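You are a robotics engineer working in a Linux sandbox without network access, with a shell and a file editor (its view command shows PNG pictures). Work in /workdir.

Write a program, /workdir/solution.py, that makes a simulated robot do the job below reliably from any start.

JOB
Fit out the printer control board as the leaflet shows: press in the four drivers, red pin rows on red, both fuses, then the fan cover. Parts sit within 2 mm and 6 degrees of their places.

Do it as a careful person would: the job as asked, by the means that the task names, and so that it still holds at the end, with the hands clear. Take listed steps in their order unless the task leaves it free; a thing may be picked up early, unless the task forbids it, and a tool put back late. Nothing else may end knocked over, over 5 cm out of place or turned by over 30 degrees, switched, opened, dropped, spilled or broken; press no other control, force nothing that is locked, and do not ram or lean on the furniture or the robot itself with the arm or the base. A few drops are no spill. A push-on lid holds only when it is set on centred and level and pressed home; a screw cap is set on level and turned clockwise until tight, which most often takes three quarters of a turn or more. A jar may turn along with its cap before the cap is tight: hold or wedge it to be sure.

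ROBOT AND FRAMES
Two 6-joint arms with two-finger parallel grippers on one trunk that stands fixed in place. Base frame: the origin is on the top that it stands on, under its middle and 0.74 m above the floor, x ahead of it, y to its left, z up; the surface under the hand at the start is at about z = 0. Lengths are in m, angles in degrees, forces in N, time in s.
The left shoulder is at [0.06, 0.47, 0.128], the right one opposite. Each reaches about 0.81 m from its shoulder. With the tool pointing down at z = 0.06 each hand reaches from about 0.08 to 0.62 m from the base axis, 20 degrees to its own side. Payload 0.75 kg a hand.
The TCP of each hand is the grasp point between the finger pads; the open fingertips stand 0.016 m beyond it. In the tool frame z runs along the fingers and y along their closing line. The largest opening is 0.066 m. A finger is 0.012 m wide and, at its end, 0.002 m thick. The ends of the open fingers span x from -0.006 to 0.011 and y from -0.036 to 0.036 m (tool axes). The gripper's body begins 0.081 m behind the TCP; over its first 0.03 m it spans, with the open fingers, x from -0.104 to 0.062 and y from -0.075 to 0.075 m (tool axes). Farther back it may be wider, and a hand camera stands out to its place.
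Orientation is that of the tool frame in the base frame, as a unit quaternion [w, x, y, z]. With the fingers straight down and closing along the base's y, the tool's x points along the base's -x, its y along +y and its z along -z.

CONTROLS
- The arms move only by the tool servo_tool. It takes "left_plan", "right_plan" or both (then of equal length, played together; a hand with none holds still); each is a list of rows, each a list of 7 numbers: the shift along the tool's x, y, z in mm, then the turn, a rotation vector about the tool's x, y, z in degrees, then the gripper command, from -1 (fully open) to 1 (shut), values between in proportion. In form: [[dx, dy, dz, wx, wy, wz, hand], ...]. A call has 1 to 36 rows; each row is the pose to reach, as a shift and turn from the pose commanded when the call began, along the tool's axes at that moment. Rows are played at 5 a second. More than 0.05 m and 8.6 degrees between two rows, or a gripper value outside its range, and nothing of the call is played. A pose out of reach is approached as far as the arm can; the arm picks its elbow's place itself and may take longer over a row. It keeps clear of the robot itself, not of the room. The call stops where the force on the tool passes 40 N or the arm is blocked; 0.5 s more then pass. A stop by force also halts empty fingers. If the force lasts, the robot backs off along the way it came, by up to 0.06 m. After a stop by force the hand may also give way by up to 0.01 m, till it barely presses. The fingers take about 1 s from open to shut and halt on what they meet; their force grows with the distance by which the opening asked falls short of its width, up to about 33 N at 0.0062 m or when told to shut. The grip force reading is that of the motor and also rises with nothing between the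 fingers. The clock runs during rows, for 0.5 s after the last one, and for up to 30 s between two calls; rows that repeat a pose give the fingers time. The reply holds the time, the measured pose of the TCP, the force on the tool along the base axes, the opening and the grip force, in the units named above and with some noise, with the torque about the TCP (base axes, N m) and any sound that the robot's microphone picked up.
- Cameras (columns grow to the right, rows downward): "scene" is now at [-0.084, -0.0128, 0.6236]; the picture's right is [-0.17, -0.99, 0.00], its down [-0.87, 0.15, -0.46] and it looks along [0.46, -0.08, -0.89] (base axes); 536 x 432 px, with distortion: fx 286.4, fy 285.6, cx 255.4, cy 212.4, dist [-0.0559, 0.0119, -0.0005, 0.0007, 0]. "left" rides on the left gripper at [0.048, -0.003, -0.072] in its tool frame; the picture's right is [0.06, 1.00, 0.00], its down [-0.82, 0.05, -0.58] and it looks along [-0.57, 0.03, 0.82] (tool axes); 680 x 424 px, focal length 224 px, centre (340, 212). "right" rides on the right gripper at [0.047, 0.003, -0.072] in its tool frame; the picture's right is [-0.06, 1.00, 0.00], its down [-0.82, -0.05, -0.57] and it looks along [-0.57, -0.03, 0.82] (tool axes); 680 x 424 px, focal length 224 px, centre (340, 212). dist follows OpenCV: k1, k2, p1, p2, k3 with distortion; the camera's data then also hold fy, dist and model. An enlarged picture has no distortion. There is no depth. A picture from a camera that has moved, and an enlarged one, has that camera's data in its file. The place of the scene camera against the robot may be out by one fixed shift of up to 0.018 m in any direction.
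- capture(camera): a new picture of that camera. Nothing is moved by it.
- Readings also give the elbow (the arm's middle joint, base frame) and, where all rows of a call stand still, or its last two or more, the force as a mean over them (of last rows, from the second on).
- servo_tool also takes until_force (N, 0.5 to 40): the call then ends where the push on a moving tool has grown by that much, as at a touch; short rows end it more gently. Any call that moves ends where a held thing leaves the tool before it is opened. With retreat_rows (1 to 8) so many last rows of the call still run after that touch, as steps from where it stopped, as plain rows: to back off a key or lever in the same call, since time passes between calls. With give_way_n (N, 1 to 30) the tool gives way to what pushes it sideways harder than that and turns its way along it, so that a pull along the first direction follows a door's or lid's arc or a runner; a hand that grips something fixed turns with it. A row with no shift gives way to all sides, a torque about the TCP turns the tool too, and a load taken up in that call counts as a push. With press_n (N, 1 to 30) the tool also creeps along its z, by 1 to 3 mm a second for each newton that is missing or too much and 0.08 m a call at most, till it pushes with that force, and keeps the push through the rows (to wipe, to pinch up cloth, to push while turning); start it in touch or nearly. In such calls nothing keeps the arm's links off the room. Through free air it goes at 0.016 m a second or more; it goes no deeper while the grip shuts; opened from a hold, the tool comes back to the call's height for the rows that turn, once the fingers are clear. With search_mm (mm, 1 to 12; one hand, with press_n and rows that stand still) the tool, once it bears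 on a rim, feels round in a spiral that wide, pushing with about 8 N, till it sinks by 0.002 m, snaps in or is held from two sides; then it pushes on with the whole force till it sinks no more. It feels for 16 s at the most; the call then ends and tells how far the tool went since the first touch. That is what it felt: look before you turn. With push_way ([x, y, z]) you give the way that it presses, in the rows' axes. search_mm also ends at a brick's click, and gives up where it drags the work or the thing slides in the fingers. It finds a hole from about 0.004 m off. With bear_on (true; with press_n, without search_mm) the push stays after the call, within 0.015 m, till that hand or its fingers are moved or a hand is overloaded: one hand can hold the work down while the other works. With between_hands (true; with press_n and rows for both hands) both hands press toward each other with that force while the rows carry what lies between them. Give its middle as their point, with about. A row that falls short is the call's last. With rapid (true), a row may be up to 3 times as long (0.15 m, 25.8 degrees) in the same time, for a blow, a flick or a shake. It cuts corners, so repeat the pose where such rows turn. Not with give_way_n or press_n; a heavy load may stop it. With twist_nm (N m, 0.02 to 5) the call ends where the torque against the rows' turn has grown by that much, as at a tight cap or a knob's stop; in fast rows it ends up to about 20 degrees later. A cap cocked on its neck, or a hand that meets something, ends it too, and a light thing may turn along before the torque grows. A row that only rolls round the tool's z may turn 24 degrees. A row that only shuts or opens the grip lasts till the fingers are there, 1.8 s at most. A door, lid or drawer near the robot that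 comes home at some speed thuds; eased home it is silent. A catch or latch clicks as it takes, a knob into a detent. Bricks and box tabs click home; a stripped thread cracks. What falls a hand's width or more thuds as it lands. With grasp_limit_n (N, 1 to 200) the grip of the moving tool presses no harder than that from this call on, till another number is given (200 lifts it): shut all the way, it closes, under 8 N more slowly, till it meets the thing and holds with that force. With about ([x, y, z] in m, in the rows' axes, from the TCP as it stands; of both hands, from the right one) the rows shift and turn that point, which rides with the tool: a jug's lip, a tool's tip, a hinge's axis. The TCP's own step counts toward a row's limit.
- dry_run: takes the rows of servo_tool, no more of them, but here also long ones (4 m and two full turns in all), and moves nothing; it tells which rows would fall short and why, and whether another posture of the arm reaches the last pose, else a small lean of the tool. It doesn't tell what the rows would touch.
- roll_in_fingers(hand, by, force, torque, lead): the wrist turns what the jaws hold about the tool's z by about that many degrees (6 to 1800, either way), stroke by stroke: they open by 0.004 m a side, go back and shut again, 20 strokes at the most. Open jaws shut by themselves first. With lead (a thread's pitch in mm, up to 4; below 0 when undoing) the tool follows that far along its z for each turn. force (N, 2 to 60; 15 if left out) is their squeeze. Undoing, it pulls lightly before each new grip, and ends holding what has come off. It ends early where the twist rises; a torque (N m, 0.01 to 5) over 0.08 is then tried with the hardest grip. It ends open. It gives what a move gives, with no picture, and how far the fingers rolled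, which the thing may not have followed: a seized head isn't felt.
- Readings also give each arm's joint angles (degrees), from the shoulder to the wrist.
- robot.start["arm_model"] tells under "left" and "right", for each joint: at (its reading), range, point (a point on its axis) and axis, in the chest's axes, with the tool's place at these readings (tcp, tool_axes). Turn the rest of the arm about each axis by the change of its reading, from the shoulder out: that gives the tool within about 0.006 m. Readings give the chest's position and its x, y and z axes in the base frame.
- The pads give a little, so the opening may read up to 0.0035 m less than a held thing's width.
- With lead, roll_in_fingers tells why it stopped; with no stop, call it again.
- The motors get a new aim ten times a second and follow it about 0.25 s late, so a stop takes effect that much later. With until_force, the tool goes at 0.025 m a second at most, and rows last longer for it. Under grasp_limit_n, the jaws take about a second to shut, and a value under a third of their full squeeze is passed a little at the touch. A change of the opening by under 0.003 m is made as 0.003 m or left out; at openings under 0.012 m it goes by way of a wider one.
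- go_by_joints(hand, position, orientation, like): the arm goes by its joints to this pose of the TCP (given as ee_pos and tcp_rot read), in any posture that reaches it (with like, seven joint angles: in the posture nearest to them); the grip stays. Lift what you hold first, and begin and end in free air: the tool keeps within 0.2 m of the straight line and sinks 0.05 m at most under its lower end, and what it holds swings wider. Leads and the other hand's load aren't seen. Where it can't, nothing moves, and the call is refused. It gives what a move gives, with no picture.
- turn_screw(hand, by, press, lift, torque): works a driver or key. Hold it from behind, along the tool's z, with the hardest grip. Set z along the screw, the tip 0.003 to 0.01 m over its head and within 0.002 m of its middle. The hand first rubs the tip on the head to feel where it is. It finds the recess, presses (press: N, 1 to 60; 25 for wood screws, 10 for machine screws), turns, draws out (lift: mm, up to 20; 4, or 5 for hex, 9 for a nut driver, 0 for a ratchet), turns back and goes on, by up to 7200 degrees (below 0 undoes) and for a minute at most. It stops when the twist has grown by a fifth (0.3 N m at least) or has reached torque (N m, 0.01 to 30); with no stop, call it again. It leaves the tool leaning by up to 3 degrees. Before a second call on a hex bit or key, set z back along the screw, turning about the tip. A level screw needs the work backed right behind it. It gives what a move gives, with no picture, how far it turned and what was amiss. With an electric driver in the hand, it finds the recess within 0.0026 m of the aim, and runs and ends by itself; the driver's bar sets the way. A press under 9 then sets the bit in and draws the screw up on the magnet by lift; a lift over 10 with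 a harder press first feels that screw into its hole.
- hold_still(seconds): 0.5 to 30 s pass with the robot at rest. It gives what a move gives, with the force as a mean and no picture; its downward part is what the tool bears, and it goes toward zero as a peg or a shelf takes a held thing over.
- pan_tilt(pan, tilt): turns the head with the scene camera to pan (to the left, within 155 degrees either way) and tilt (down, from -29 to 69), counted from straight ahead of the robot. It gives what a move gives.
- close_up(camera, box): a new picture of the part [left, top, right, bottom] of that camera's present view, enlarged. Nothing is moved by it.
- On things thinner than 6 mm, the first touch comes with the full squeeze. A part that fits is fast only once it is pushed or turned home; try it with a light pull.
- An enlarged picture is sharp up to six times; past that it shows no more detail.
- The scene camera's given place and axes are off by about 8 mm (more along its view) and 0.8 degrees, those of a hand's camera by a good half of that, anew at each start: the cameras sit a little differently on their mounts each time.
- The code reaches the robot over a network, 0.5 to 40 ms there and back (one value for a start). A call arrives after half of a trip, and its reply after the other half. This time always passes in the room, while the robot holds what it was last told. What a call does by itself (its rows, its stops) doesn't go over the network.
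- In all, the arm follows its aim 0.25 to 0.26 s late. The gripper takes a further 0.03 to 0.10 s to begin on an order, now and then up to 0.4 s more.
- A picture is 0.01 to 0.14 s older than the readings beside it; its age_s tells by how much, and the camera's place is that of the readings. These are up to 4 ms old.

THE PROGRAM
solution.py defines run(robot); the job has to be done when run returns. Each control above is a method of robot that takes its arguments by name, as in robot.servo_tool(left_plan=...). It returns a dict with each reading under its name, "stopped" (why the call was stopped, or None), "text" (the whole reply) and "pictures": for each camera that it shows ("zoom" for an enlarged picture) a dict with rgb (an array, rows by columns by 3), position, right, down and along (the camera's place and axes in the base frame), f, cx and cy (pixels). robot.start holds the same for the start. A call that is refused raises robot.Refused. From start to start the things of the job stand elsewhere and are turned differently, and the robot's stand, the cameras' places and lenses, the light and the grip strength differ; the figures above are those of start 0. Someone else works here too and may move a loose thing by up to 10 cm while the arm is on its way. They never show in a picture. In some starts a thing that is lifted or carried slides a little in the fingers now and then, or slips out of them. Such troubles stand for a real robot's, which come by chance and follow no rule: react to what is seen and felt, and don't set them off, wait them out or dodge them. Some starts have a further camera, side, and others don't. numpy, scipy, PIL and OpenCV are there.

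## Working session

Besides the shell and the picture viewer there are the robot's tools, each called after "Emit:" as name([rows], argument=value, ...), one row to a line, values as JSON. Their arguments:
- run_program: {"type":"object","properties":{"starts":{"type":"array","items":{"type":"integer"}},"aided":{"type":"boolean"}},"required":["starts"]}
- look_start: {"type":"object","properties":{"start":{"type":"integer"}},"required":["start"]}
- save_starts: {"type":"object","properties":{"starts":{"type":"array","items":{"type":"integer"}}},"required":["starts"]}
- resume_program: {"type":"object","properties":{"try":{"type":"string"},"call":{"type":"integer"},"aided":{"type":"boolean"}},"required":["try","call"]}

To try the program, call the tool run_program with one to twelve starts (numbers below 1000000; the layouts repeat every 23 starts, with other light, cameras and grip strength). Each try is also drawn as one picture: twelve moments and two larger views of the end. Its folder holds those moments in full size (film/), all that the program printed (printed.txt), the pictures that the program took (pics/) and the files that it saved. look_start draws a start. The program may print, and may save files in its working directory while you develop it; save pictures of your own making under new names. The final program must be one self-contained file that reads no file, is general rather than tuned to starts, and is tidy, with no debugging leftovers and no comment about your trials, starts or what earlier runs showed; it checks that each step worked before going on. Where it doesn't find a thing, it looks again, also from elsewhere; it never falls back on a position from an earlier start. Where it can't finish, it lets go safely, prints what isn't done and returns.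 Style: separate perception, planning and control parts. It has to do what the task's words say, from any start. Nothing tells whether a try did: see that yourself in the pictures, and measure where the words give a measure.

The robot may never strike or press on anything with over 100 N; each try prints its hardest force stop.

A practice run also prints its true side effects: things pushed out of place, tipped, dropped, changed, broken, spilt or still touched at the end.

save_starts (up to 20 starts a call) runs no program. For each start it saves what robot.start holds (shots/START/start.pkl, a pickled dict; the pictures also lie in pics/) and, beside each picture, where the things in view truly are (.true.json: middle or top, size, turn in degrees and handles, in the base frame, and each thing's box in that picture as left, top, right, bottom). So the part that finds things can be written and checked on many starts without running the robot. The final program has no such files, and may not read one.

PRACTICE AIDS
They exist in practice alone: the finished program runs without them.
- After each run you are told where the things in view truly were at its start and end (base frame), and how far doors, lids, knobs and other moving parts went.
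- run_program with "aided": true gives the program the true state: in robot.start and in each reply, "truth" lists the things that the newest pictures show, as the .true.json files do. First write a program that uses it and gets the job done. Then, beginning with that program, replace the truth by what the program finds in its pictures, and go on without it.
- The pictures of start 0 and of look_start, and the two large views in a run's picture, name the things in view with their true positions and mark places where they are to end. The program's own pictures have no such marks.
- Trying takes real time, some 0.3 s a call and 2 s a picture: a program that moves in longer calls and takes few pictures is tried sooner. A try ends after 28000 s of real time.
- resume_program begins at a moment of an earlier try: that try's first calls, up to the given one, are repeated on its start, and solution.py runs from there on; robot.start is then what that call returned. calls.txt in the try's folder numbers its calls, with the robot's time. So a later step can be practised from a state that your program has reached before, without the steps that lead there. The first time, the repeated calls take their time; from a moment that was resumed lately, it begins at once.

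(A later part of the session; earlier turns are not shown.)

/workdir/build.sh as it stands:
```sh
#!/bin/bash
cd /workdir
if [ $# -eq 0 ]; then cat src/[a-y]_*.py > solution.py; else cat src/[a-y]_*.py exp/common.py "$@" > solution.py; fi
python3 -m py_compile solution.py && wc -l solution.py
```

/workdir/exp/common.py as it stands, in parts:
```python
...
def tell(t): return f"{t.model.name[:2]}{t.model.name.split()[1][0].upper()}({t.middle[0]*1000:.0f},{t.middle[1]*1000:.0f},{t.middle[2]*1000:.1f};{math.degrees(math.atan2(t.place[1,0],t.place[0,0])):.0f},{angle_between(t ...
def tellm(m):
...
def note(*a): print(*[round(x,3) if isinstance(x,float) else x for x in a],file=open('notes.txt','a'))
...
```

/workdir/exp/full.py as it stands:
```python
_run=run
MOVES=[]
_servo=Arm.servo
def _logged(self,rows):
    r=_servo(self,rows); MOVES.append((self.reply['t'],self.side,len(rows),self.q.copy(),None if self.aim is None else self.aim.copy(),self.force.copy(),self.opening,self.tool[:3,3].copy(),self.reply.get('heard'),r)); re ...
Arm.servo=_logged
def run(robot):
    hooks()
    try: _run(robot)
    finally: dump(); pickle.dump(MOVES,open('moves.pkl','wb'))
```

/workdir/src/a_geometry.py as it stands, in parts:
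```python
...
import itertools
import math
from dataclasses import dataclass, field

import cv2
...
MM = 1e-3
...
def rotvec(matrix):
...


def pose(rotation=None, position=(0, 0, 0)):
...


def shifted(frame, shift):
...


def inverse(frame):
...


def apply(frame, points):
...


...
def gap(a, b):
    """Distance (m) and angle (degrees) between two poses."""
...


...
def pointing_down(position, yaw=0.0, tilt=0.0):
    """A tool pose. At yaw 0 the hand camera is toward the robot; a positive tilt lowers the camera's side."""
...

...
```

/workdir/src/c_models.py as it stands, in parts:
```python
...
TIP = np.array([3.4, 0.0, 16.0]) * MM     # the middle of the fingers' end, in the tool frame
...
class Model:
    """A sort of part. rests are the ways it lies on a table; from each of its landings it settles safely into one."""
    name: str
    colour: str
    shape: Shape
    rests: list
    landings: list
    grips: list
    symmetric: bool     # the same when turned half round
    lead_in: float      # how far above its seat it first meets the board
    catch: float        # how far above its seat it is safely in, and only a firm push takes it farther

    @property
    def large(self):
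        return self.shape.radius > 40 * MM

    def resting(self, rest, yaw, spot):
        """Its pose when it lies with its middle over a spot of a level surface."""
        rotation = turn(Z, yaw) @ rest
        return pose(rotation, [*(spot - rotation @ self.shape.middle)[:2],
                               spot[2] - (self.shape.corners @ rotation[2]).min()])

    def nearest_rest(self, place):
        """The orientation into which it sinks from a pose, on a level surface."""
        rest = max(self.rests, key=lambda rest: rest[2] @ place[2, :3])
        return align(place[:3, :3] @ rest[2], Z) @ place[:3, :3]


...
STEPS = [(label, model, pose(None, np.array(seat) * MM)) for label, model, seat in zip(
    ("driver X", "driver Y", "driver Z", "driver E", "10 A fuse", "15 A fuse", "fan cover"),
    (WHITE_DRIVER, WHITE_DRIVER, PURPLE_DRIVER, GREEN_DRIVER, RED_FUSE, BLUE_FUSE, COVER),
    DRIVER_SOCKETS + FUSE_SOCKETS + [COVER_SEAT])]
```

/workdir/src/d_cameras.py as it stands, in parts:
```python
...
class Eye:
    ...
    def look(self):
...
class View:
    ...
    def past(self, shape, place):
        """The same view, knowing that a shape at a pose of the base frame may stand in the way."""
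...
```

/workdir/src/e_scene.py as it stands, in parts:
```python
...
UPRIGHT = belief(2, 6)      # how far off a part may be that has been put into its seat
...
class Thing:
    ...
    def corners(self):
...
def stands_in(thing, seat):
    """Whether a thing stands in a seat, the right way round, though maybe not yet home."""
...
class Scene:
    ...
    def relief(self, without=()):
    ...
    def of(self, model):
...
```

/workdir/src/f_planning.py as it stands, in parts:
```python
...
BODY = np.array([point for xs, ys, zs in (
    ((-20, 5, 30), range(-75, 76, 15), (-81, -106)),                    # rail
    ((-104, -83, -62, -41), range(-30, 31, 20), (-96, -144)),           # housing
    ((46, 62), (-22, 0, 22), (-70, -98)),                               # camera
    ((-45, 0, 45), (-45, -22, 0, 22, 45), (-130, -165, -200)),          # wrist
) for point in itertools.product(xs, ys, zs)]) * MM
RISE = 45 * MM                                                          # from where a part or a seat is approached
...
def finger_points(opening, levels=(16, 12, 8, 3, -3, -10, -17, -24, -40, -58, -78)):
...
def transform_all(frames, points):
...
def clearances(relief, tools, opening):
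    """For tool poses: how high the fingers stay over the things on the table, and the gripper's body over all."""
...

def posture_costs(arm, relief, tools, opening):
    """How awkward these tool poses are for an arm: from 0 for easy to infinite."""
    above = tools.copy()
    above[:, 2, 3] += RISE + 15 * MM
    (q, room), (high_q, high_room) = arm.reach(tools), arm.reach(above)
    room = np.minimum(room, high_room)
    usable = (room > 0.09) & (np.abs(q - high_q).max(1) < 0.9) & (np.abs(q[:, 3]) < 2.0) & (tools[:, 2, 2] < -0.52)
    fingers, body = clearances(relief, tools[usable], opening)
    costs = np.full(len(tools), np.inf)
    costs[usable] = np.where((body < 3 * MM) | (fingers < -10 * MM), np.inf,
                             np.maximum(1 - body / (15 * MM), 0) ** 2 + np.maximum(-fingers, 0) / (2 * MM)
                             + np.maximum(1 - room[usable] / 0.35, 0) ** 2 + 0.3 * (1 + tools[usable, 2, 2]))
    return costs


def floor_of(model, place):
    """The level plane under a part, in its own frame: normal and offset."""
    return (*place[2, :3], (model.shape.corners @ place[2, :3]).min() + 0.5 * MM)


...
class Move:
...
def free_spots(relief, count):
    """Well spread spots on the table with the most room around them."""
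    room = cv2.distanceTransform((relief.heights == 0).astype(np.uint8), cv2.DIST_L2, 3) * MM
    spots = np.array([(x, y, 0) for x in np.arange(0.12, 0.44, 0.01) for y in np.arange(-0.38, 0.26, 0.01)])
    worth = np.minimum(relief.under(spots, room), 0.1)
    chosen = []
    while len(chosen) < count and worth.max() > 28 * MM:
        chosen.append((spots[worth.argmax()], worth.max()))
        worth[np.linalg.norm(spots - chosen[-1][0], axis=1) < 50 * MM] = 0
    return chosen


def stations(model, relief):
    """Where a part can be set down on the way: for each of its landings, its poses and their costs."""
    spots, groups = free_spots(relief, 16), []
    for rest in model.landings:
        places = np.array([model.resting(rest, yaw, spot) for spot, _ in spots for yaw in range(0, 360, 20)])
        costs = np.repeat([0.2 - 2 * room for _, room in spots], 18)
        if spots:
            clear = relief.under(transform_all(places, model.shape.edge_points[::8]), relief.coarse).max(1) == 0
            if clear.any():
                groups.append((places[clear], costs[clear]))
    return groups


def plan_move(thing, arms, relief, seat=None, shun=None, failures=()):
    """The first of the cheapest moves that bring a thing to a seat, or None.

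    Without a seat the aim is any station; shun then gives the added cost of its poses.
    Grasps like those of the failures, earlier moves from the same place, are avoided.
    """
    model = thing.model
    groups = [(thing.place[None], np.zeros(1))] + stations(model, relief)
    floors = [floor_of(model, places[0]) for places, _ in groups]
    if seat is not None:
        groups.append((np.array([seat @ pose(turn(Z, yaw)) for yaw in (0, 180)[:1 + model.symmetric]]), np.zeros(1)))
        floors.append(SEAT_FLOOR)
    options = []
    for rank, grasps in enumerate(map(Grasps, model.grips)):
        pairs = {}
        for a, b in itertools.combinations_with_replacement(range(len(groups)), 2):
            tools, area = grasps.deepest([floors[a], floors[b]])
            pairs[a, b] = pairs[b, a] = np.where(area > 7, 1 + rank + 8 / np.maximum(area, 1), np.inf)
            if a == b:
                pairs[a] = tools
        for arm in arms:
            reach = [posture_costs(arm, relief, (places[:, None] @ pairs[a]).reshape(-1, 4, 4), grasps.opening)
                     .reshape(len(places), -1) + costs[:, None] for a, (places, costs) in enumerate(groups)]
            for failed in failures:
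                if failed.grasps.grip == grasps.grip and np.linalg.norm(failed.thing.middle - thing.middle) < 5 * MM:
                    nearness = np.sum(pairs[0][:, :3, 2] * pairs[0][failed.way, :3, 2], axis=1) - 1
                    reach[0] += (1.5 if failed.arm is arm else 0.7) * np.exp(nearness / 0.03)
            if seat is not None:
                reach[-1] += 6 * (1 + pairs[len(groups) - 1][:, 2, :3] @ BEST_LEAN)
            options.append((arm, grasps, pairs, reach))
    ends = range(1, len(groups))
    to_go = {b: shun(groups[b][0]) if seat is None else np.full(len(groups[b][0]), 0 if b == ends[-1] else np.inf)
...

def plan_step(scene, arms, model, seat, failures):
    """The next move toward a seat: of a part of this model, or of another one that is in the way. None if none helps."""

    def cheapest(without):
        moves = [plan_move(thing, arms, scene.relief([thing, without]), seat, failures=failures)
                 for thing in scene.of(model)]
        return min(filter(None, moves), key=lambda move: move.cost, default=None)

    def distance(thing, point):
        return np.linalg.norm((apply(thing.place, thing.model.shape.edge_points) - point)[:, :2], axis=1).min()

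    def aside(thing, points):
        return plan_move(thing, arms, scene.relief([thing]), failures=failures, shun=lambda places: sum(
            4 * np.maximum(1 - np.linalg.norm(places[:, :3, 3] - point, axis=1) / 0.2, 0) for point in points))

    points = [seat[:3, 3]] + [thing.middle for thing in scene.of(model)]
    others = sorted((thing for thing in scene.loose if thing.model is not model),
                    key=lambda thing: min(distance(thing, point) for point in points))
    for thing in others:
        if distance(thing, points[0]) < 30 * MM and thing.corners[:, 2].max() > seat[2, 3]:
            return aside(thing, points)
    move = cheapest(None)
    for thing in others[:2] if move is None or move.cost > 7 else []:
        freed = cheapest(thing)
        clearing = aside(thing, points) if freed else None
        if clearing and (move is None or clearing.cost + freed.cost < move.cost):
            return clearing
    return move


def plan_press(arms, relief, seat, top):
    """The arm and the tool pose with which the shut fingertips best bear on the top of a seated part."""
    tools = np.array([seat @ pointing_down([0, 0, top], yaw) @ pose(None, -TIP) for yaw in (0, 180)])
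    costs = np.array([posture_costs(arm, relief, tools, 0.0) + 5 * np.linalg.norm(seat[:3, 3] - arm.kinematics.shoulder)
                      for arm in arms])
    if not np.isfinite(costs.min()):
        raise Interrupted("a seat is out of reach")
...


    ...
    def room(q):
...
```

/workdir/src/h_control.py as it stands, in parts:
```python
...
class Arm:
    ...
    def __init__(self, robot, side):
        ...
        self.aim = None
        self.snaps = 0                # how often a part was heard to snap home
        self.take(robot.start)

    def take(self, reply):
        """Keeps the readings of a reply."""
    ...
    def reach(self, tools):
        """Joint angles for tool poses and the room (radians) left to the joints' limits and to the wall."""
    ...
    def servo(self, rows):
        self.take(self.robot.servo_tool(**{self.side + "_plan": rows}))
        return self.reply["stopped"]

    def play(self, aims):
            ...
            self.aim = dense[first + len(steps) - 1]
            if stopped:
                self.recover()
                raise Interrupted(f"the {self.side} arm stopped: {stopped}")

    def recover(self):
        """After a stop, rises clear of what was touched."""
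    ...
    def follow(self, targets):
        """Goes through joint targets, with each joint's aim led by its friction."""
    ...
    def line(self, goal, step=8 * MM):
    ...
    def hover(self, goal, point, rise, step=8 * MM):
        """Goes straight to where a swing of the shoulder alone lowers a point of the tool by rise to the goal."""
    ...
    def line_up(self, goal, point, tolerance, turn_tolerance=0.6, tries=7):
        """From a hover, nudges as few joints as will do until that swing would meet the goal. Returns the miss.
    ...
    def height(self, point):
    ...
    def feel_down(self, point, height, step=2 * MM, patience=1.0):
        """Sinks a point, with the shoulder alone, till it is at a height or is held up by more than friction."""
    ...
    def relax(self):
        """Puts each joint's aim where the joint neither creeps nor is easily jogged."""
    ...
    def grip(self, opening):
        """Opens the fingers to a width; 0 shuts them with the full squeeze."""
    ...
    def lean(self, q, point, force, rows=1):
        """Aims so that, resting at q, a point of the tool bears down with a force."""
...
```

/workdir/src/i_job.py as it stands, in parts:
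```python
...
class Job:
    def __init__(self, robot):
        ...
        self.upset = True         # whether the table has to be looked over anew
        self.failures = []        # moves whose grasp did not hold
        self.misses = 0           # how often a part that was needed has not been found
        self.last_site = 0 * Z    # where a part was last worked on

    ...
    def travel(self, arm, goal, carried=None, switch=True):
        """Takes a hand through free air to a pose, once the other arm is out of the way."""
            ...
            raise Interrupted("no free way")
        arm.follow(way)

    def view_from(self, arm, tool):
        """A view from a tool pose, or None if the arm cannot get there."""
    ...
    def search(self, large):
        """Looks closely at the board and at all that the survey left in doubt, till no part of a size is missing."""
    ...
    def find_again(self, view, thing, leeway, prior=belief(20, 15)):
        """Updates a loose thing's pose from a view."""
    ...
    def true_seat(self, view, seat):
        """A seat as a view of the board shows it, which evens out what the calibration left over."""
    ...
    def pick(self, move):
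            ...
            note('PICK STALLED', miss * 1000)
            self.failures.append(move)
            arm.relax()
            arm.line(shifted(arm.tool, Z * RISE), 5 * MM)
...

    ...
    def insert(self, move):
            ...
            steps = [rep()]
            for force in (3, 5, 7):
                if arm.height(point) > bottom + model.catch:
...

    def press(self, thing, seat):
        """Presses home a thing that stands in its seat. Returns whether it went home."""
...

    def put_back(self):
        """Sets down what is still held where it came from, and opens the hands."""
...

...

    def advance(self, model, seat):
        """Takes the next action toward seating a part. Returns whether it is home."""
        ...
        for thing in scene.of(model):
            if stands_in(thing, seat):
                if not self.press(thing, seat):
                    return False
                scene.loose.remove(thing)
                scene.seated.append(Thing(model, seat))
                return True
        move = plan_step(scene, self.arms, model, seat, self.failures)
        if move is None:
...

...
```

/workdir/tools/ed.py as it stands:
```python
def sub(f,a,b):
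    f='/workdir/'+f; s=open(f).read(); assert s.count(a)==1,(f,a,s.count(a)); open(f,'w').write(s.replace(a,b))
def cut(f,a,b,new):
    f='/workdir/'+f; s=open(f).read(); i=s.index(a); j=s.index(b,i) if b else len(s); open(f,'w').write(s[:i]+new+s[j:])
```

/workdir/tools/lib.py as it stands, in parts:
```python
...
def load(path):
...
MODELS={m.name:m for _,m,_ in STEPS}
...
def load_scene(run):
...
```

```bash
cd /workdir && head -22 src/a_geometry.py && python3 - <<'EOF'
exec(open('/workdir/tools/ed.py').read())
sub('src/a_geometry.py','import math\n','import math\nimport re\n')
# control
sub('src/h_control.py','''        self.take(self.robot.servo_tool(**{self.side + "_plan": rows}))
        return self.reply["stopped"]
''','''        """Plays rows. Returns why their end was not reached, or None."""
        self.take(self.robot.servo_tool(**{self.side + "_plan": rows}))
        short = re.search(rf"out of reach[^:]*: row [\\d, ]*\\b{len(rows)} \\(.*", self.reply["text"])
        return self.reply["stopped"] or short and short[0]
''')
sub('src/h_control.py','''            if stopped:
                self.recover()
''','''            if stopped:
                self.shunned.append(self.tool)
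                self.recover()
''')
sub('src/h_control.py','''        self.snaps = 0  ''','''        self.shunned = []             # tool poses at which something went wrong
        self.snaps = 0  ''')
# planning
sub('src/f_planning.py','''def posture_costs(arm, relief, tools, opening):''','''def crowding(arm, tools):
    """How deep, from 0 to 1, tool poses lie in the zones that the robot keeps clear round an arm's base and the mast."""
    points = transform_all(tools, np.vstack([BODY[::3], finger_points(40 * MM, (16, -40))[::3]]))
    gaps = [np.linalg.norm(np.maximum(np.abs(points - middle) - half, 0), axis=-1).min(-1) for middle, half in (
        (arm.kinematics.shoulder * [1, 1, 0], (0.08, 0.08, 0.07)), (0 * Z, (0.02, 0.02, 0.06)))]
    return np.clip((50 * MM - np.min(gaps, axis=0)) / (35 * MM), 0, 1)


def posture_costs(arm, relief, tools, opening):''')
cut('src/f_planning.py','''    fingers, body = clearances(relief, tools[usable], opening)''','''def floor_of''','''    costs, tools = np.full(len(tools), np.inf), tools[usable]
    fingers, body = clearances(relief, tools, opening)
    costs[usable] = np.where((body < 3 * MM) | (fingers < -10 * MM), np.inf,
                             np.maximum(1 - body / (15 * MM), 0) ** 2 + np.maximum(-fingers, 0) / (2 * MM)
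                             + np.maximum(1 - room[usable] / 0.35, 0) ** 2 + 0.3 * (1 + tools[:, 2, 2])
                             + 3 * crowding(arm, tools) ** 2)
    for shunned in arm.shunned:
        costs[usable] += 1.5 * np.exp((tools[:, :3, 2] @ shunned[:3, 2] - 1) / 0.03
                                      - np.sum((tools[:, :2, 3] - shunned[:2, 3]) ** 2, 1) / (40 * MM) ** 2)
    return costs


''')
sub('src/f_planning.py','np.arange(0.12, 0.44, 0.01)','np.arange(0.15, 0.44, 0.01)')
sub('src/f_planning.py','''def stations(model, relief):
    """Where a part can be set down on the way: for each of its landings, its poses and their costs."""
    spots, groups = free_spots(relief, 16), []''','''def stations(thing, relief):
    """Where else a thing can be set down on the way: for each of its landings, its poses and their costs."""
    model, spots, groups = thing.model, free_spots(relief, 16), []''')
sub('src/f_planning.py','''relief.coarse).max(1) == 0
''','''relief.coarse).max(1) == 0
            clear &= [distance > 25 * MM or angle > 25 for distance, angle in (gap(thing.place, place) for place in places)]
''')
sub('src/f_planning.py','seat=None, shun=None, failures=()):','seat=None, shun=None):')
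sub('src/f_planning.py','''    Grasps like those of the failures, earlier moves from the same place, are avoided.
''','')
sub('src/f_planning.py','stations(model, relief)\n    floors','stations(thing, relief)\n    floors')
cut('src/f_planning.py','            for failed in failures:','            if seat is not None:\n                reach[-1]','')
sub('src/f_planning.py','def plan_step(scene, arms, model, seat, failures):','def plan_step(scene, arms, model, seat):')
sub('src/f_planning.py','''        moves = [plan_move(thing, arms, scene.relief([thing, without]), seat, failures=failures)
                 for thing in scene.of(model)]''','''        moves = [plan_move(thing, arms, scene.relief([thing, without]), seat) for thing in scene.of(model)]''')
sub('src/f_planning.py','failures=failures, shun','shun')
cut('src/f_planning.py','def plan_press(','    if not np.isfinite(costs.min()):','''def plan_press(arms, relief, seat, height, yaw, opening):
    """The arm and the upright tool pose, at a yaw or opposite, that best bring the fingertips to a height over a seat."""
    tools = np.array([seat @ pointing_down([0, 0, height], yaw + half) @ pose(None, -TIP) for half in (0, 180)])
    costs = np.array([posture_costs(arm, relief, tools, opening)
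                      + 5 * np.linalg.norm(seat[:3, 3] - arm.kinematics.shoulder) for arm in arms])
''')
# job
sub('src/i_job.py','''        self.failures = []        # moves whose grasp did not hold
''','')
sub('src/i_job.py','''            self.failures.append(move)
            arm.relax()''','''            arm.shunned.append(goal)
            arm.relax()''')
sub('src/i_job.py','''            self.failures.append(move)
            raise''','''            arm.shunned.append(move.thing.place @ inverse(move.held))
            raise''')
sub('src/i_job.py','model, seat, self.failures)','model, seat)')
sub('src/i_job.py','for force in (3, 5, 7):','for force in (3, 5) if model.slender else (3, 5, 7):')
cut('src/i_job.py','    def press(self, thing, seat):','    def put_back','''    def inspect(self, arm, thing, seat):
        """Looks at a thing from over its seat. Returns the seat as seen, or None if the thing does not stand in it."""
        view = self.eyes[arm].look()
        self.find_again(view, thing, 4 * MM, UPRIGHT)
        seen = self.true_seat(view.past(thing.model.shape, thing.place), seat)
        P = inverse(seen) @ thing.place
        note('stands', P[:3, 3] * 1000, np.degrees(rotvec(P)))
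        return seen if stands_in(thing, seen) else None

    def come_down(self, thing, seat, height, yaw, opening):
        """Lowers the fingertips to a height over a seat, or onto the thing in it. Returns the arm and the seat as seen."""
        arm, goal = plan_press(self.arms, self.scene.relief([thing]), seat, height, yaw, opening)
        self.travel(arm, shifted(goal, Z * RISE))
        seen = self.inspect(arm, thing, seat)
        if seen is not None:
            goal = shifted(goal, seen[:3, 3] - seat[:3, 3])
            arm.grip(opening)
            arm.hover(goal, TIP, 6 * MM)
            arm.line_up(goal, TIP, 0.7 * MM, 2.0, 3)
            arm.feel_down(TIP, apply(goal, TIP)[2] - (0 if opening else 5 * MM))
        return arm, seen

    @staticmethod
    def bear_down(arm, thing):
        """Pushes harder and harder till the thing has snapped home and had a firm push. Returns how low the tips got."""
        q, snaps, steps = arm.q, arm.snaps, [apply(arm.tool, TIP)]
        for force in range(7, 32, 3):
            arm.lean(q, TIP, force)
            steps.append(apply(arm.tool, TIP))
            done, thing.snapped = thing.snapped, thing.snapped or arm.snaps > snaps
            if done and force > 15 or np.linalg.norm(arm.force) > 35:
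                break
        lowest = arm.height(TIP)
        note('press', steps[0] * 1000, (np.array(steps)[1:, 2] - steps[0][2]) * 1000, force, thing.snapped, arm.opening, (steps[-1] - steps[0]) * 1000)
        arm.lean(q, TIP, 0, 3)
        return lowest

    def push_in(self, thing, seat):
        """Pushes in a slender thing that stands in its seat, holding it by its flat faces so that it cannot tip."""
        arm, seen = self.come_down(thing, seat, 7 * MM, 90, 18 * MM)
        if seen is not None:
            arm.grip(0)
            if arm.opening > 1.5 * MM:
                self.bear_down(arm, thing)
            arm.grip(18 * MM)
            arm.line(shifted(arm.tool, Z * RISE), 5 * MM)
            arm.grip(arm.WIDEST)

    def press(self, thing, seat):
        """Presses on a thing that stands in its seat. Returns whether it is home."""
        top = thing.model.shape.corners[:, 2].max()
        arm, seen = self.come_down(thing, seat, top + 2 * MM, 0, 0.0)
        if seen is None:
            return False
        left = self.bear_down(arm, thing) - seen[2, 3] - top
        note('left', left * 1000)
        arm.line(shifted(arm.tool, Z * RISE))
        arm.grip(arm.WIDEST)
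        return self.inspect(arm, thing, seat) is not None and left < (1.2 if thing.snapped else 0.5) * MM

''')
sub('src/i_job.py','''            if stands_in(thing, seat):
                if not self.press(thing, seat):''','''            if stands_in(thing, seat):
                if model.slender and not thing.snapped:
                    self.push_in(thing, seat)
                if not (stands_in(thing, seat) and self.press(thing, seat)):''')
sub('src/i_job.py','''        arm.follow(way)
''','''        arm.follow(way)
        if gap(arm.tool, goal)[0] > 4 * MM: note('TRAVEL OFF', gap(arm.tool, goal), goal[:3, 3])
''')
sub('src/c_models.py','''    def resting(self''','''    @property
    def slender(self):
        """Whether it would tip over under a push from above."""
        return np.ptp(self.shape.corners[:, 0]) < 0.5 * self.shape.corners[:, 2].max()

    def resting(self''')
EOF
./build.sh exp/full.py && python3 - <<'EOF'
exec(open('/workdir/tools/lib.py').read())
print([(m.name,m.slender) for m in MODELS.values()])
import re
t="x\nright hand out of reach, approached as far as the arm can: row 5, 6, 16 (row 6: the arm would meet the robot's body; short by 0.008 m and 0.0 degrees)\nright joints"
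for n in (6,16,1): print(re.search(rf"out of reach[^:]*: row [\d, ]*\b{n} \(.*", t))
sc,arms=load_scene('036_start2')
for th in sc.loose:
    t0=time.time(); print(tell(th),tellm(plan_step(sc,arms,th.model,sc.board@STEPS[-1][2])),time.time()-t0)
EOF
```

```text
import copy
import functools
import itertools
import math
from dataclasses import dataclass, field

import cv2
import numpy as np
from scipy import ndimage
from scipy.optimize import least_squares
from scipy.spatial.transform import Rotation

MM = 1e-3
X, Y, Z = np.eye(3)


class Interrupted(Exception):
    """A step did not go as planned; the job looks again and plans anew."""


# ======================================================================================
# Geometry: poses are 4x4 matrices, lengths are in metres, angles in radians
2099 solution.py
[('white driver', np.False_), ('purple driver', np.False_), ('green driver', np.False_), ('red fuse', np.True_), ('blue fuse', np.True_), ('fan cover', np.False_)]
None
<re.Match object; span=(13, 152), match="out of reach, approached as far as the arm can: r>
None
faC(424,99,24.0;-26,90) left grip1 tilt 2->2 to faC(150,-50,24.0;-120,90) cost 3.03 2.920574903488159
```

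```bash
cd /workdir && python3 - <<'EOF'
exec(open('/workdir/tools/ed.py').read())
sub('src/i_job.py','''        P = inverse(seen) @ thing.place
        note('stands', P[:3, 3] * 1000, np.degrees(rotvec(P)))
        return seen if stands_in(thing, seen) else None''','''        P = inverse(seen) @ thing.place
        note('stands', P[:3, 3] * 1000, np.degrees(rotvec(P)))
        thing.place = seat @ inverse(seen) @ thing.place
        return seen if stands_in(thing, seat) else None''')
EOF
./build.sh exp/full.py; cat tools/brief.py
```

```text
2100 solution.py
import sys,glob,re
for run in sys.argv[1:]:
    for d in sorted(glob.glob(f'/workdir/runs/{run}*')):
        try: L=open(d+'/notes.txt').read().splitlines()
        except: print(d,'no notes'); continue
        picks=sum(l.startswith('pick miss') for l in L); ins=[l for l in L if l.startswith('insert')]
        done=[l for l in L if l.startswith('DONE')]
        print('==',d.split('/')[-1],'picks',picks,'inserts',len(ins),'presses',sum(l.startswith('press') for l in L),'done',len(done),done[-1].split()[-1] if done else '', 'doubts',sum(l.startswith('doubt') for l in L))
        for i,l in enumerate(L):
            if l.startswith('TROUBLE') or l.startswith('PICK'):
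                j=max([k for k in range(i) if ' cost ' in L[k] or L[k].startswith('DONE')] or [0])
                print('  ',i+1,l.replace('; the commanded pose is now the measured one','')[:130],'|',L[j][:90],'|',L[i-1][:12])
            elif l.startswith('survey [\''): print('  ',i+1,l[:l.index(']')+1])
```

Emit:
run_program(starts=[1,2,7,10,0])

```text
start 1: the program ran to its end; ended at 2067 s after 1742 calls; force stops 0; side effects: none; picture: runs/039_start1/film.png
truly, at the start (base frame, m): white motor driver middle [0.17, -0.349, 0.008], turned -122.0 degrees; white motor driver middle [0.457, -0.218, 0.008], turned -30.0 degrees; purple motor driver middle [0.35, -0.257, 0.008], turned 174.0 degrees; green motor driver middle [0.461, -0.033, 0.008], turned -70.0 degrees; red blade fuse middle [0.334, -0.126, 0.007], turned -28.0 degrees; blue blade fuse middle [0.416, -0.034, 0.002], turned -81.0 degrees; fan cover middle [0.376, 0.127, 0.024], turned -9.0 degrees; fuse holder middle [0.235, -0.198, 0.006], turned -90.0 degrees; yellow air duct middle [0.364, 0.231, 0.011], turned -90.0 degrees; green air duct middle [0.42, 0.241, 0.011], turned -90.0 degrees; control board leaflet middle [0.61, -0.036, 0.133], turned -94.0 degrees; fan shroud middle [0.39, 0.31, 0.023], turned -90.0 degrees; carriage front plate middle [0.27, 0.325, 0.014], turned -90.0 degrees; hot end middle [0.403, 0.375, 0.011], turned -90.0 degrees
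truly, at the end (base frame, m): white motor driver middle [0.328, -0.014, 0.025], turned -90.0 degrees; white motor driver middle [0.328, 0.018, 0.025], turned -91.0 degrees; purple motor driver middle [0.328, -0.046, 0.025], turned -89.0 degrees; green motor driver middle [0.328, -0.078, 0.025], turned -90.0 degrees; red blade fuse middle [0.304, 0.015, 0.014], turned 96.0 degrees; blue blade fuse middle [0.39, -0.025, 0.002], turned -55.0 degrees; fan cover middle [0.365, 0.132, 0.024], turned -8.0 degrees; wheel spacer middle [0.217, 0.449, 0.005], turned 90.0 degrees; carriage front plate middle [0.27, 0.325, 0.014], turned -90.0 degrees; wheel spacer middle [0.217, 0.493, 0.005], turned 90.0 degrees; carriage back plate middle [0.31, 0.515, 0.027], turned -90.0 degrees; wheel spacer middle [0.217, 0.537, 0.005], turned 90.0 degrees; hot end middle [0.403, 0.375, 0.011], turned -90.0 degrees; hot end clamp middle [0.425, 0.44, 0.013], turned -90.0 degrees; fan shroud middle [0.39, 0.31, 0.023], turned -90.0 degrees; wheel spacer middle [0.217, 0.581, 0.005], turned 90.0 degrees
Looking again: the red fuse is not where it was
Looking again: the red fuse was not found
Looking again: the red fuse was not found
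Looking again: the red fuse was not found
Looking again: the red fuse was not found
Looking again: the red fuse was not found
Looking again: the red fuse was not found
Not done: 10 A fuse, 15 A fuse, fan cover

start 2: the program ran to its end; ended at 987 s after 910 calls; force stops 0; side effects: none; picture: runs/039_start2/film.png
truly, at the start (base frame, m): white motor driver middle [0.451, -0.282, 0.008], turned -46.0 degrees; white motor driver middle [0.116, -0.171, 0.008], turned 47.0 degrees; purple motor driver middle [0.112, -0.004, 0.008], turned 103.0 degrees; green motor driver middle [0.245, -0.317, 0.008], turned 65.0 degrees; red blade fuse middle [0.314, -0.186, 0.002], turned 126.0 degrees; blue blade fuse middle [0.462, -0.047, 0.002], turned -180.0 degrees; fan cover middle [0.419, 0.094, 0.024], turned 117.0 degrees; yellow air duct middle [0.364, 0.231, 0.011], turned -90.0 degrees; fuse holder middle [0.235, -0.198, 0.006], turned -90.0 degrees; green air duct middle [0.42, 0.241, 0.011], turned -90.0 degrees; control board leaflet middle [0.614, 0.029, 0.133], turned -91.0 degrees; fan shroud middle [0.39, 0.31, 0.023], turned -90.0 degrees; carriage front plate middle [0.27, 0.325, 0.014], turned -90.0 degrees; hot end middle [0.403, 0.375, 0.011], turned -90.0 degrees; hot end clamp middle [0.425, 0.44, 0.013], turned -90.0 degrees
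truly, at the end (base frame, m): white motor driver middle [0.328, 0.018, 0.025], turned -90.0 degrees; white motor driver middle [0.328, -0.014, 0.025], turned -90.0 degrees; purple motor driver middle [0.328, -0.046, 0.025], turned -90.0 degrees; green motor driver middle [0.328, -0.078, 0.025], turned -90.0 degrees; red blade fuse middle [0.276, 0.015, 0.022], turned 90.0 degrees; blue blade fuse middle [0.276, -0.025, 0.022], turned 90.0 degrees; fan cover middle [0.328, -0.03, 0.034], turned 90.0 degrees; wheel spacer middle [0.217, 0.449, 0.005], turned 90.0 degrees; carriage front plate middle [0.27, 0.325, 0.014], turned -90.0 degrees; wheel spacer middle [0.217, 0.493, 0.005], turned 90.0 degrees; carriage back plate middle [0.31, 0.515, 0.027], turned -90.0 degrees; hot end middle [0.403, 0.375, 0.011], turned -90.0 degrees; wheel spacer middle [0.217, 0.537, 0.005], turned 90.0 degrees; hot end clamp middle [0.425, 0.44, 0.013], turned -90.0 degrees; fan shroud middle [0.39, 0.31, 0.023], turned -90.0 degrees; wheel spacer middle [0.217, 0.581, 0.005], turned 90.0 degrees
All parts are pressed home.

start 7: the program ran to its end; ended at 1170 s after 1033 calls; force stops 0; side effects: none; picture: runs/039_start7/film.png
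truly, at the start (base frame, m): white motor driver middle [0.264, -0.29, 0.008], turned -63.0 degrees; white motor driver middle [0.111, -0.001, 0.008], turned -93.0 degrees; purple motor driver middle [0.423, -0.123, 0.008], turned 101.0 degrees; green motor driver middle [0.375, -0.129, 0.008], turned -1.0 degrees; red blade fuse middle [0.424, -0.013, 0.002], turned 60.0 degrees; blue blade fuse middle [0.195, -0.199, 0.007], turned -82.0 degrees; fan cover middle [0.193, 0.203, 0.024], turned -180.0 degrees; control board leaflet middle [0.575, 0.08, 0.133], turned -90.0 degrees; yellow air duct middle [0.364, 0.281, 0.011], turned -90.0 degrees; fuse holder middle [0.216, -0.168, 0.006], turned -103.0 degrees; green air duct middle [0.42, 0.291, 0.011], turned -90.0 degrees; fan shroud middle [0.39, 0.36, 0.023], turned -90.0 degrees; carriage front plate middle [0.27, 0.375, 0.014], turned -90.0 degrees; hot end middle [0.403, 0.425, 0.011], turned -90.0 degrees
truly, at the end (base frame, m): red blade fuse middle [0.276, 0.065, 0.022], turned 90.0 degrees; blue blade fuse middle [0.276, 0.025, 0.022], turned 90.0 degrees; fan cover middle [0.328, 0.02, 0.034], turned 90.0 degrees; carriage front plate middle [0.27, 0.375, 0.014], turned -90.0 degrees; wheel spacer middle [0.217, 0.499, 0.005], turned 90.0 degrees; fan shroud middle [0.39, 0.36, 0.023], turned -90.0 degrees; hot end middle [0.403, 0.425, 0.011], turned -90.0 degrees; wheel spacer middle [0.217, 0.543, 0.005], turned 90.0 degrees; carriage back plate middle [0.31, 0.565, 0.027], turned -90.0 degrees; yellow air duct middle [0.364, 0.281, 0.011], turned -90.0 degrees; hot end clamp middle [0.425, 0.49, 0.013], turned -90.0 degrees; wheel spacer middle [0.217, 0.587, 0.005], turned 90.0 degrees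; green air duct middle [0.42, 0.291, 0.011], turned -90.0 degrees; hot end fan middle [0.425, 0.565, 0.005], turned -90.0 degrees; wheel spacer middle [0.217, 0.631, 0.005], turned 90.0 degrees; fuse holder middle [0.216, -0.168, 0.006], turned -103.0 degrees
Looking again: the right arm stopped: out of reach, approached as far as the arm can: row 1 (row 1: the arm would meet the robot's body; short by 0.006 m and 1.0 degrees)
All parts are pressed home.

start 10: the program ran to its end; ended at 968 s after 892 calls; force stops 0; side effects: none; picture: runs/039_start10/film.png
truly, at the start (base frame, m): white motor driver middle [0.442, -0.047, 0.008], turned -154.0 degrees; white motor driver middle [0.091, -0.104, 0.008], turned -89.0 degrees; purple motor driver middle [0.432, -0.178, 0.008], turned -142.0 degrees; green motor driver middle [0.423, -0.251, 0.008], turned 101.0 degrees; red blade fuse middle [0.342, -0.147, 0.002], turned -28.0 degrees; blue blade fuse middle [0.265, -0.317, 0.002], turned 152.0 degrees; fan cover middle [0.248, 0.071, 0.029], turned 48.0 degrees; yellow air duct middle [0.364, 0.231, 0.011], turned -90.0 degrees; fuse holder middle [0.235, -0.198, 0.006], turned -90.0 degrees; green air duct middle [0.42, 0.241, 0.011], turned -90.0 degrees; control board leaflet middle [0.598, -0.04, 0.133], turned -88.0 degrees; fan shroud middle [0.39, 0.31, 0.023], turned -90.0 degrees; carriage front plate middle [0.27, 0.325, 0.014], turned -90.0 degrees; hot end middle [0.403, 0.375, 0.011], turned -90.0 degrees; hot end clamp middle [0.425, 0.44, 0.013], turned -90.0 degrees
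truly, at the end (base frame, m): white motor driver middle [0.328, 0.018, 0.025], turned -90.0 degrees; white motor driver middle [0.328, -0.014, 0.025], turned -91.0 degrees; purple motor driver middle [0.328, -0.046, 0.025], turned -89.0 degrees; green motor driver middle [0.328, -0.078, 0.025], turned -89.0 degrees; red blade fuse middle [0.276, 0.015, 0.023], turned -90.0 degrees; blue blade fuse middle [0.276, -0.025, 0.022], turned -90.0 degrees; fan cover middle [0.328, -0.03, 0.034], turned 90.0 degrees; wheel spacer middle [0.217, 0.449, 0.005], turned 90.0 degrees; carriage front plate middle [0.27, 0.325, 0.014], turned -90.0 degrees; wheel spacer middle [0.217, 0.493, 0.005], turned 90.0 degrees; carriage back plate middle [0.31, 0.515, 0.027], turned -90.0 degrees; hot end middle [0.403, 0.375, 0.011], turned -90.0 degrees; wheel spacer middle [0.217, 0.537, 0.005], turned 90.0 degrees; hot end clamp middle [0.425, 0.44, 0.013], turned -90.0 degrees; fan shroud middle [0.39, 0.31, 0.023], turned -90.0 degrees; wheel spacer middle [0.217, 0.581, 0.005], turned 90.0 degrees
All parts are pressed home.

start 0: the program ran to its end; ended at 1014 s after 951 calls; force stops 0; side effects: none; picture: runs/039_start0/film.png
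truly, at the start (base frame, m): white motor driver middle [0.406, -0.221, 0.008], turned -156.0 degrees; white motor driver middle [0.138, -0.162, 0.008], turned -119.0 degrees; purple motor driver middle [0.329, -0.172, 0.008], turned 161.0 degrees; green motor driver middle [0.407, -0.117, 0.008], turned -51.0 degrees; red blade fuse middle [0.395, -0.186, 0.002], turned -135.0 degrees; blue blade fuse middle [0.292, 0.098, 0.002], turned -90.0 degrees; fan cover middle [0.246, 0.178, 0.024], turned 178.0 degrees; control board leaflet middle [0.598, -0.006, 0.133], turned -86.0 degrees; yellow air duct middle [0.364, 0.231, 0.011], turned -90.0 degrees; green air duct middle [0.42, 0.241, 0.011], turned -90.0 degrees; fuse holder middle [0.235, -0.198, 0.006], turned -90.0 degrees; fan shroud middle [0.39, 0.31, 0.023], turned -90.0 degrees; carriage front plate middle [0.27, 0.325, 0.014], turned -90.0 degrees; hot end middle [0.403, 0.375, 0.011], turned -90.0 degrees
truly, at the end (base frame, m): red blade fuse middle [0.276, 0.015, 0.022], turned 90.0 degrees; blue blade fuse middle [0.276, -0.025, 0.023], turned 90.0 degrees; fan cover middle [0.328, -0.03, 0.034], turned -90.0 degrees; wheel spacer middle [0.217, 0.449, 0.005], turned 90.0 degrees; carriage front plate middle [0.27, 0.325, 0.014], turned -90.0 degrees; wheel spacer middle [0.217, 0.493, 0.005], turned 90.0 degrees; carriage back plate middle [0.31, 0.515, 0.027], turned -90.0 degrees; hot end middle [0.403, 0.375, 0.011], turned -90.0 degrees; wheel spacer middle [0.217, 0.537, 0.005], turned 90.0 degrees; hot end clamp middle [0.425, 0.44, 0.013], turned -90.0 degrees; fan shroud middle [0.39, 0.31, 0.023], turned -90.0 degrees; wheel spacer middle [0.217, 0.581, 0.005], turned 90.0 degrees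; hot end fan middle [0.425, 0.515, 0.005], turned -90.0 degrees; yellow air duct middle [0.364, 0.231, 0.011], turned -90.0 degrees; fan guard middle [0.425, 0.587, 0.004], turned -90.0 degrees; green air duct middle [0.42, 0.241, 0.011], turned -90.0 degrees
All parts are pressed home.
```

```bash
cd /workdir; python3 tools/brief.py 039 | cut -c1-230 | grep -v "survey\|not found"; grep -h "TRAVEL" runs/039*/notes.txt | head; cat > tools/fuse.py <<'EOF'
import glob,re,sys
for f in sorted(glob.glob(f'/workdir/runs/{sys.argv[1]}*/notes.txt')):
    cur=None
    for l in open(f):
        if ' cost ' in l: cur=l if l[2]=='F' and 'SEAT' in l else None; cur and print(f[14:-10],l.split(')')[1].strip()[:30])
        elif cur and l.split()[0] in('insert','stands','press','left') : print('     ',re.sub(r'\s+',' ',l)[:150])
EOF
python3 tools/fuse.py 039 | head -70
```

```text
== 039_start0 picks 15 inserts 7 presses 9 done 7 1004.9 doubts 0
== 039_start1 picks 12 inserts 7 presses 4 done 4 705.2 doubts 150
   146 TROUBLE 823.4 the red fuse is not where it was | reF(332,-123,3.4;21,82) right grip1 tilt -42->40 to SEAT cost 7.09 | insert [1.2 
== 039_start10 picks 14 inserts 7 presses 9 done 7 959.3 doubts 0
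== 039_start2 picks 14 inserts 7 presses 9 done 7 977.7 doubts 0
== 039_start7 picks 16 inserts 7 presses 9 done 7 1160.6 doubts 0
   32 TROUBLE 274.2 the right arm stopped: out of reach, approached as far as the arm can: row 1 (row 1: the arm would meet the robot's  | whD(110,-1,7.5;176,105) right grip0 tilt 21->21 to whD(200,-310,7.5;20,105) cost 3.86 | aga
TRAVEL OFF (0.013423052528049359, 0.29669615560955503) [0.22 0.42 0.07]
TRAVEL OFF (0.016726461122799685, 1.2538387379899658) [0.43 0.39 0.07]
TRAVEL OFF (0.017847609449578437, 0.7972038011541771) [0.38 0.42 0.06]
TRAVEL OFF (0.018502229574296966, 0.9659386966928241) [0.38 0.34 0.07]
TRAVEL OFF (0.018715256749050675, 1.0469175823833108) [0.33 0.37 0.06]
TRAVEL OFF (0.0204721396889568, 1.1905918580758816) [0.05 0.07 0.06]
TRAVEL OFF (0.017242768466560716, 1.100077438602237) [0.27 0.42 0.2 ]
TRAVEL OFF (0.01992008015106527, 1.0767989928711115) [0.51 0.38 0.06]
TRAVEL OFF (0.017025129304556273, 0.9892467378925784) [0.34 0.38 0.06]
TRAVEL OFF (0.023074017864607332, 1.1380744304536574) [0.5  0.05 0.06]
039_start0 right grip1 tilt -35->52 to SE
      insert [0. 0. 0.] 0.288 [0.36 0.12 5.26] [0.3 0.18 4.12] None 
      stands [0.01 0.19 3.04] [-1.15 0.25 1.12] 
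      press [275.95 14.78 25.61] [-0.62 -1.03 -1.41 -5.13 -5.12] 19 True 0.004 [ 0.15 0.37 -5.12] 
      stands [-0.45 -0.19 1.36] [-0.57 -0.16 -0.07] 
      press [275.93 14.38 30.94] [-1.31 -1.43 -1.41 -1.53] 16 True 0.0 [ 0.02 0.52 -1.53] 
      left -2.241 
      stands [-0.24 -0.11 0.11] [-0.38 -0.29 -0.1 ] 
039_start0 left grip1 tilt -43->44 to SEA
      insert [0. 0. 0.] 0.24 [-0.11 -0.01 5.14] [-0.25 0.13 3.53] None 
      stands [0.2 0.47 2.82] [-0.96 1.56 0.03] 
      press [276.56 -26.51 25.69] [-0.5 -0.98 -1.3 -4.48 -5.49] 19 True 0.004 [-0.56 -0.26 -5.49] 
      stands [-0.35 -0.02 1.76] [-0.57 1.19 0.01] 
      press [274.52 -25.2 31.86] [-1.11 -1.2 -1.29 -1.68] 16 True 0.0 [-0.01 -0.4 -1.68] 
      left -0.88 
      stands [-0.45 -0.04 0.59] [ 0.63 -0.36 0.22] 
039_start1 right grip1 tilt -43->44 to SE
039_start1 right grip1 tilt -42->40 to SE
      insert [0. 0. 0.] 0.58 [ 0.75 -0.39 5.58] [ 0.87 -0.47 5.49] [ 0.88 -0.2 5.13] None 
      insert [0. 0. 0.] 0.174 [ 0.2 -0.09 5.66] [ 0.22 -0.12 5.65] [ 0.26 -0.05 5.54] None 
      insert [1.2 0. 0. ] 0.249 [ 2.54 -0.95 3.22] None 
039_start10 left grip1 tilt 55->-32 to SEA
      insert [0. 0. 0.] 0.194 [0.71 0.63 6.02] [0.6 0.72 5.68] [0.48 0.42 3.27] None 
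      stands [-0.69 0.36 3.55] [-0.66 1.29 1.12] 
      press [281.37 15.4 23.64] [-0.58 -1.08 -0.99 -1.28 -4.16 -4.15] 22 True 0.003 [-0.18 -0.2 -4.15] 
      stands [-0.73 0.17 3.25] [-1.94 0.17 -0.3 ] 
      press [282.39 15.25 34.31] [-1.42 -1.72 -2.41 -2.41] 16 True 0.0 [-0.38 0.99 -2.41] 
      left 0.842 
      stands [-0.89 0.3 1.46] [-2.11 -0.54 -0.08] 
039_start10 right grip1 tilt -43->44 to SE
      insert [0. 0. 0.] 0.123 [-0.42 -0.77 6.15] [-0.32 -0.46 4.91] [-0.42 -0.64 3.79] None 
      stands [0.55 1.57 3.69] [ -3.62 -4.11 -179.1 ] 
      press [283.65 -25.76 25.01] [-1.92 -2.92 -3.81 -4.91 -5.72 -5.71 -5.69 -5.7 -5.7 ] 31 False 0.003 [-0.74 -0.61 -5.7 ] 
      stands [0.94 0.33 4.79] [ -5.47 -6.07 -179.2 ] 
      press [282.78 -23.35 37.14] [-0.41 -1.34 -2.34 -5.97 -6.48] 19 True 0.0 [-0.28 -2.83 -6.48] 
      left -0.215 
      stands [-1.03 -0.24 2.47] [ -1.27 3.66 179.31] 
039_start2 right grip1 tilt -43->44 to SE
      insert [0. 0. 0.] 0.25 [-0.35 0.06 5.99] [-0.26 -0.17 5.27] [-1.1 -0.27 3.54] None 
      stands [-0.15 -0.27 2.29] [-1.74 -0.27 0.82] 
      press [281.06 16.89 26.15] [-0.31 -0.9 -1.38 -4.62 -5.01] 19 True 0.004 [-0.58 0.1 -5.01] 
      stands [-0.87 -0.19 1.82] [ 0.84 1.22 -0.24] 
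      press [280.29 18.42 31.54] [-0.29 -0.57 -0.98 -1.09] 16 True 0.0 [-0.28 0.54 -1.09] 
      left -0.69 
      stands [-0.92 0.12 0.95] [ 0.45 -0.71 0.34] 
039_start2 right grip1 tilt -43->44 to SE
      insert [0. 0. 0.] 0.169 [-0.51 0.17 5.37] [-0.47 0.02 5.16] [-1.3 -0.31 4.02] None 
      stands [-0.45 0.56 2.4 ] [ 0.51 -0.65 -0.47] 
      press [281.46 -22.33 25.74] [ 0.09 -0.41 -0.71 -0.81 -4.82 -4.91] 22 True 0.004 [ 0.21 -0.22 -4.91] 
      stands [-0.58 0.15 1.35] [ 1.15 -1.42 0.26] 
      press [281.37 -22.41 30.88] [-0.2 -0.4 -0.5 -0.59] 16 True 0.0 [ 0.05 -0.44 -0.59] 
      left -0.597 
      stands [-0.41 0.21 0.66] [ 0.9 -0.94 0.29] 
039_start7 right grip1 tilt -43->44 to SE
      insert [0. 0. 0.] 0.127 [ 0.89 -0.07 5.63] [ 0.38 -0.07 4.58] [0.48 0.28 2.79] None 
      stands [-0.01 0.18 3.01] [-1.13 -0.63 -0.48] 
      press [275.14 63.77 26.8 ] [-0.28 -0.79 -0.98 -4.66 -4.97] 19 True 0.004 [ 0.45 0.26 -4.97] 
      stands [-0.73 -0.13 1.46] [-1.32 -2.01 -0.23] 
      press [274.98 63.56 30.59] [-0.1 -0.4 -0.5 -0.79] 16 True 0.0 [-0.01 0.05 -0.79] 
      left -1.582 
      stands [-0.31 -0.15 0.49] [-0.51 -0.34 -0.2 ] 
039_start7 right grip1 tilt -43->44 to SE
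      insert [0. 0. 0.] 0.218 [ 0.92 -0.13 7.03] [ 0.78 -0.05 5.16] [ 0.58 -0.24 3.13] None 
      stands [0.27 0.58 2.31] [ 0.29 1.13 -0.46] 
      press [275.72 24.13 23.46] [-0.31 -1.11 -2. -2.29 -5.2 -5.21] 22 True 0.003 [ 0.16 0.04 -5.21] 
      stands [-0.21 0.1 2.15] [-1.26 0.6 -0.04] 
      press [274.71 23.11 32.63] [-1.31 -2.22 -2.32 -2.71] 16 True 0.0 [-0.03 0.36 -2.71] 
      left -1.206 
      stands [-0.43 -0.3 0.84] [-1.05 -1.51 -0.51] 
```

```bash
cd /workdir && grep -c TRAVEL runs/039*/notes.txt; grep -n -m1 -B3 TRAVEL runs/039_start1/notes.txt | cut -c1-150;  sed -n '108,146p' runs/039_start1/notes.txt | cut -c1-150; python3 - <<'EOF'
import pickle,numpy as np
np.set_printoptions(precision=2,suppress=True,linewidth=200)
M=[m for m in pickle.load(open('/workdir/runs/039_start1/moves.pkl','rb')) if m[1]=='left']
k=0
for a,b in zip(M,M[1:]):
    d=np.degrees(a[3]-b[4]) if b[4] is not None else np.zeros(6)
    if np.abs(d).max()>1.8 and k<4: k+=1; print(a[0],a[2],a[7]*1000,np.degrees(a[3]).round(),d,a[9])
EOF
```

```text
runs/039_start0/notes.txt:0
runs/039_start1/notes.txt:157
runs/039_start10/notes.txt:2
runs/039_start2/notes.txt:0
runs/039_start7/notes.txt:7
151-doubt [362.09 236.48   0.  ]
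152-doubt [362.09 236.48   0.  ]
153-doubt [422.79 446.39   0.  ]
154:TRAVEL OFF (0.013423052528049359, 0.29669615560955503) [0.22 0.42 0.07]
pick miss [ 0.41 -0.   -0.2 ] opening 0.013
held 0.013 0.957 [-1.08 -0.1  -0.3 ] [ 0.   -0.09  0.14]
held 0.013 0.937 [ 0.04 -0.01  0.03] [-0.   -0.01  0.02]
board 0.63 420 [ 0.26 -0.22  0.01] [ 0.06 -0.04  0.03]
held 0.013 0.884 [ 0.06  0.02 -0.12] [ 0.03 -0.1  -0.03]
board 0.55 255 [ 0.38 -0.27 -0.13] [ 0.05  0.02 -0.01]
insert [0. 0. 0.] 0.527 [0.16 0.62 5.24] [-0.82 -0.64  2.55] None
board 0.69 550 [-0.38 -0.13 -0.01] [-0.02 -0.17  0.01]
stands [-0.19 -0.3   1.75] [-0.59 -0.14 -0.17]
press [323.88 -76.32  36.63] [-0.29 -0.39 -1.33 -1.32] 16 True 0.0 [-0.14 -0.39 -1.32]
left 0.223
board 0.67 539 [-0.07 -0.34  0.12] [ 0.01 -0.2  -0.  ]
stands [-0.26 -0.15  0.8 ] [-0.69 -0.15  0.05]
DONE driver E 705.2
reF(330,-124,2.2;71,87) right grip1 tilt -43->44 to SEAT cost 4.67
again 3.438 12.802
reF(331,-124,4.8;-105,94) right grip1 tilt 30->23 to reF(150,140,2.2;80,87) cost 8.46
again 2.475 13.39
reF(332,-123,3.4;21,82) right grip1 tilt -42->40 to SEAT cost 7.09
again 2.821 6.671
take 0.487 79 [-0.18  0.28 -0.06] [-0.01 -0.02 -0.23]
pick miss [2.33 1.23 1.14] opening 0.017
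held 0.017 0.933 [-0.53 -0.22 -0.34] [ 0.1  -0.28 -0.72]
held 0.017 0.811 [ 0.17 -0.02  0.05] [ 0.01 -0.21 -0.24]
board 0.64 615 [-0.73 -0.49 -0.3 ] [ 0.21 -0.22  0.24]
held 0.017 0.784 [ 0.01 -0.01  0.03] [ 0.01  0.28 -0.21]
board 0.56 377 [-0.69 -0.89 -0.44] [ 0.16 -0.17  0.19]
insert [0. 0. 0.] 0.58 [ 0.75 -0.39  5.58] [ 0.87 -0.47  5.49] [ 0.88 -0.2   5.13] None
held 0.017 0.8 [-0.19  0.01 -0.12] [-0.14 -0.41  0.91]
board 0.62 593 [-0.72 -0.43 -0.32] [ 0.2  -0.23  0.22]
held 0.017 0.799 [ 0.05  0.01 -0.03] [-0.06  0.09  0.27]
board 0.59 382 [-0.63 -0.66 -0.45] [ 0.19 -0.19  0.2 ]
insert [0. 0. 0.] 0.174 [ 0.2  -0.09  5.66] [ 0.22 -0.12  5.65] [ 0.26 -0.05  5.54] None
held 0.017 0.801 [-0.01 -0.01 -0.07] [-0.08 -0.19  0.24]
board 0.61 602 [-0.52 -0.61 -0.53] [ 0.21 -0.23  0.24]
held 0.017 0.788 [ 0.06  0.01 -0.06] [-0.06  0.31 -0.05]
board 0.59 381 [-0.71 -0.83 -0.58] [ 0.16 -0.19  0.21]
insert [1.2 0.  0. ] 0.249 [ 2.54 -0.95  3.22] None
TROUBLE 823.4 the red fuse is not where it was
69.1 21 [293.72 -13.33 141.6 ] [-64.  30.  62.   0.  78. -21.] [-0.11  2.9   0.42 -0.01  0.3   0.17] None
78.7 9 [303.51  65.64 107.22] [ -47.    9.  111.  -49.   36. -107.] [ 0.03  2.15 -0.18  0.51  0.46 -0.26] None
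89.4 8 [291.29 261.71 189.75] [-45.  -4. 103.   4.  88.  43.] [ 0.17  1.88 -0.11 -0.16  0.32  0.11] None
98.6 7 [298.75 119.03 189.17] [-46.  24.  67. -22. 105. -50.] [ 0.07  2.58 -0.05  0.08 -0.    0.09] None
```

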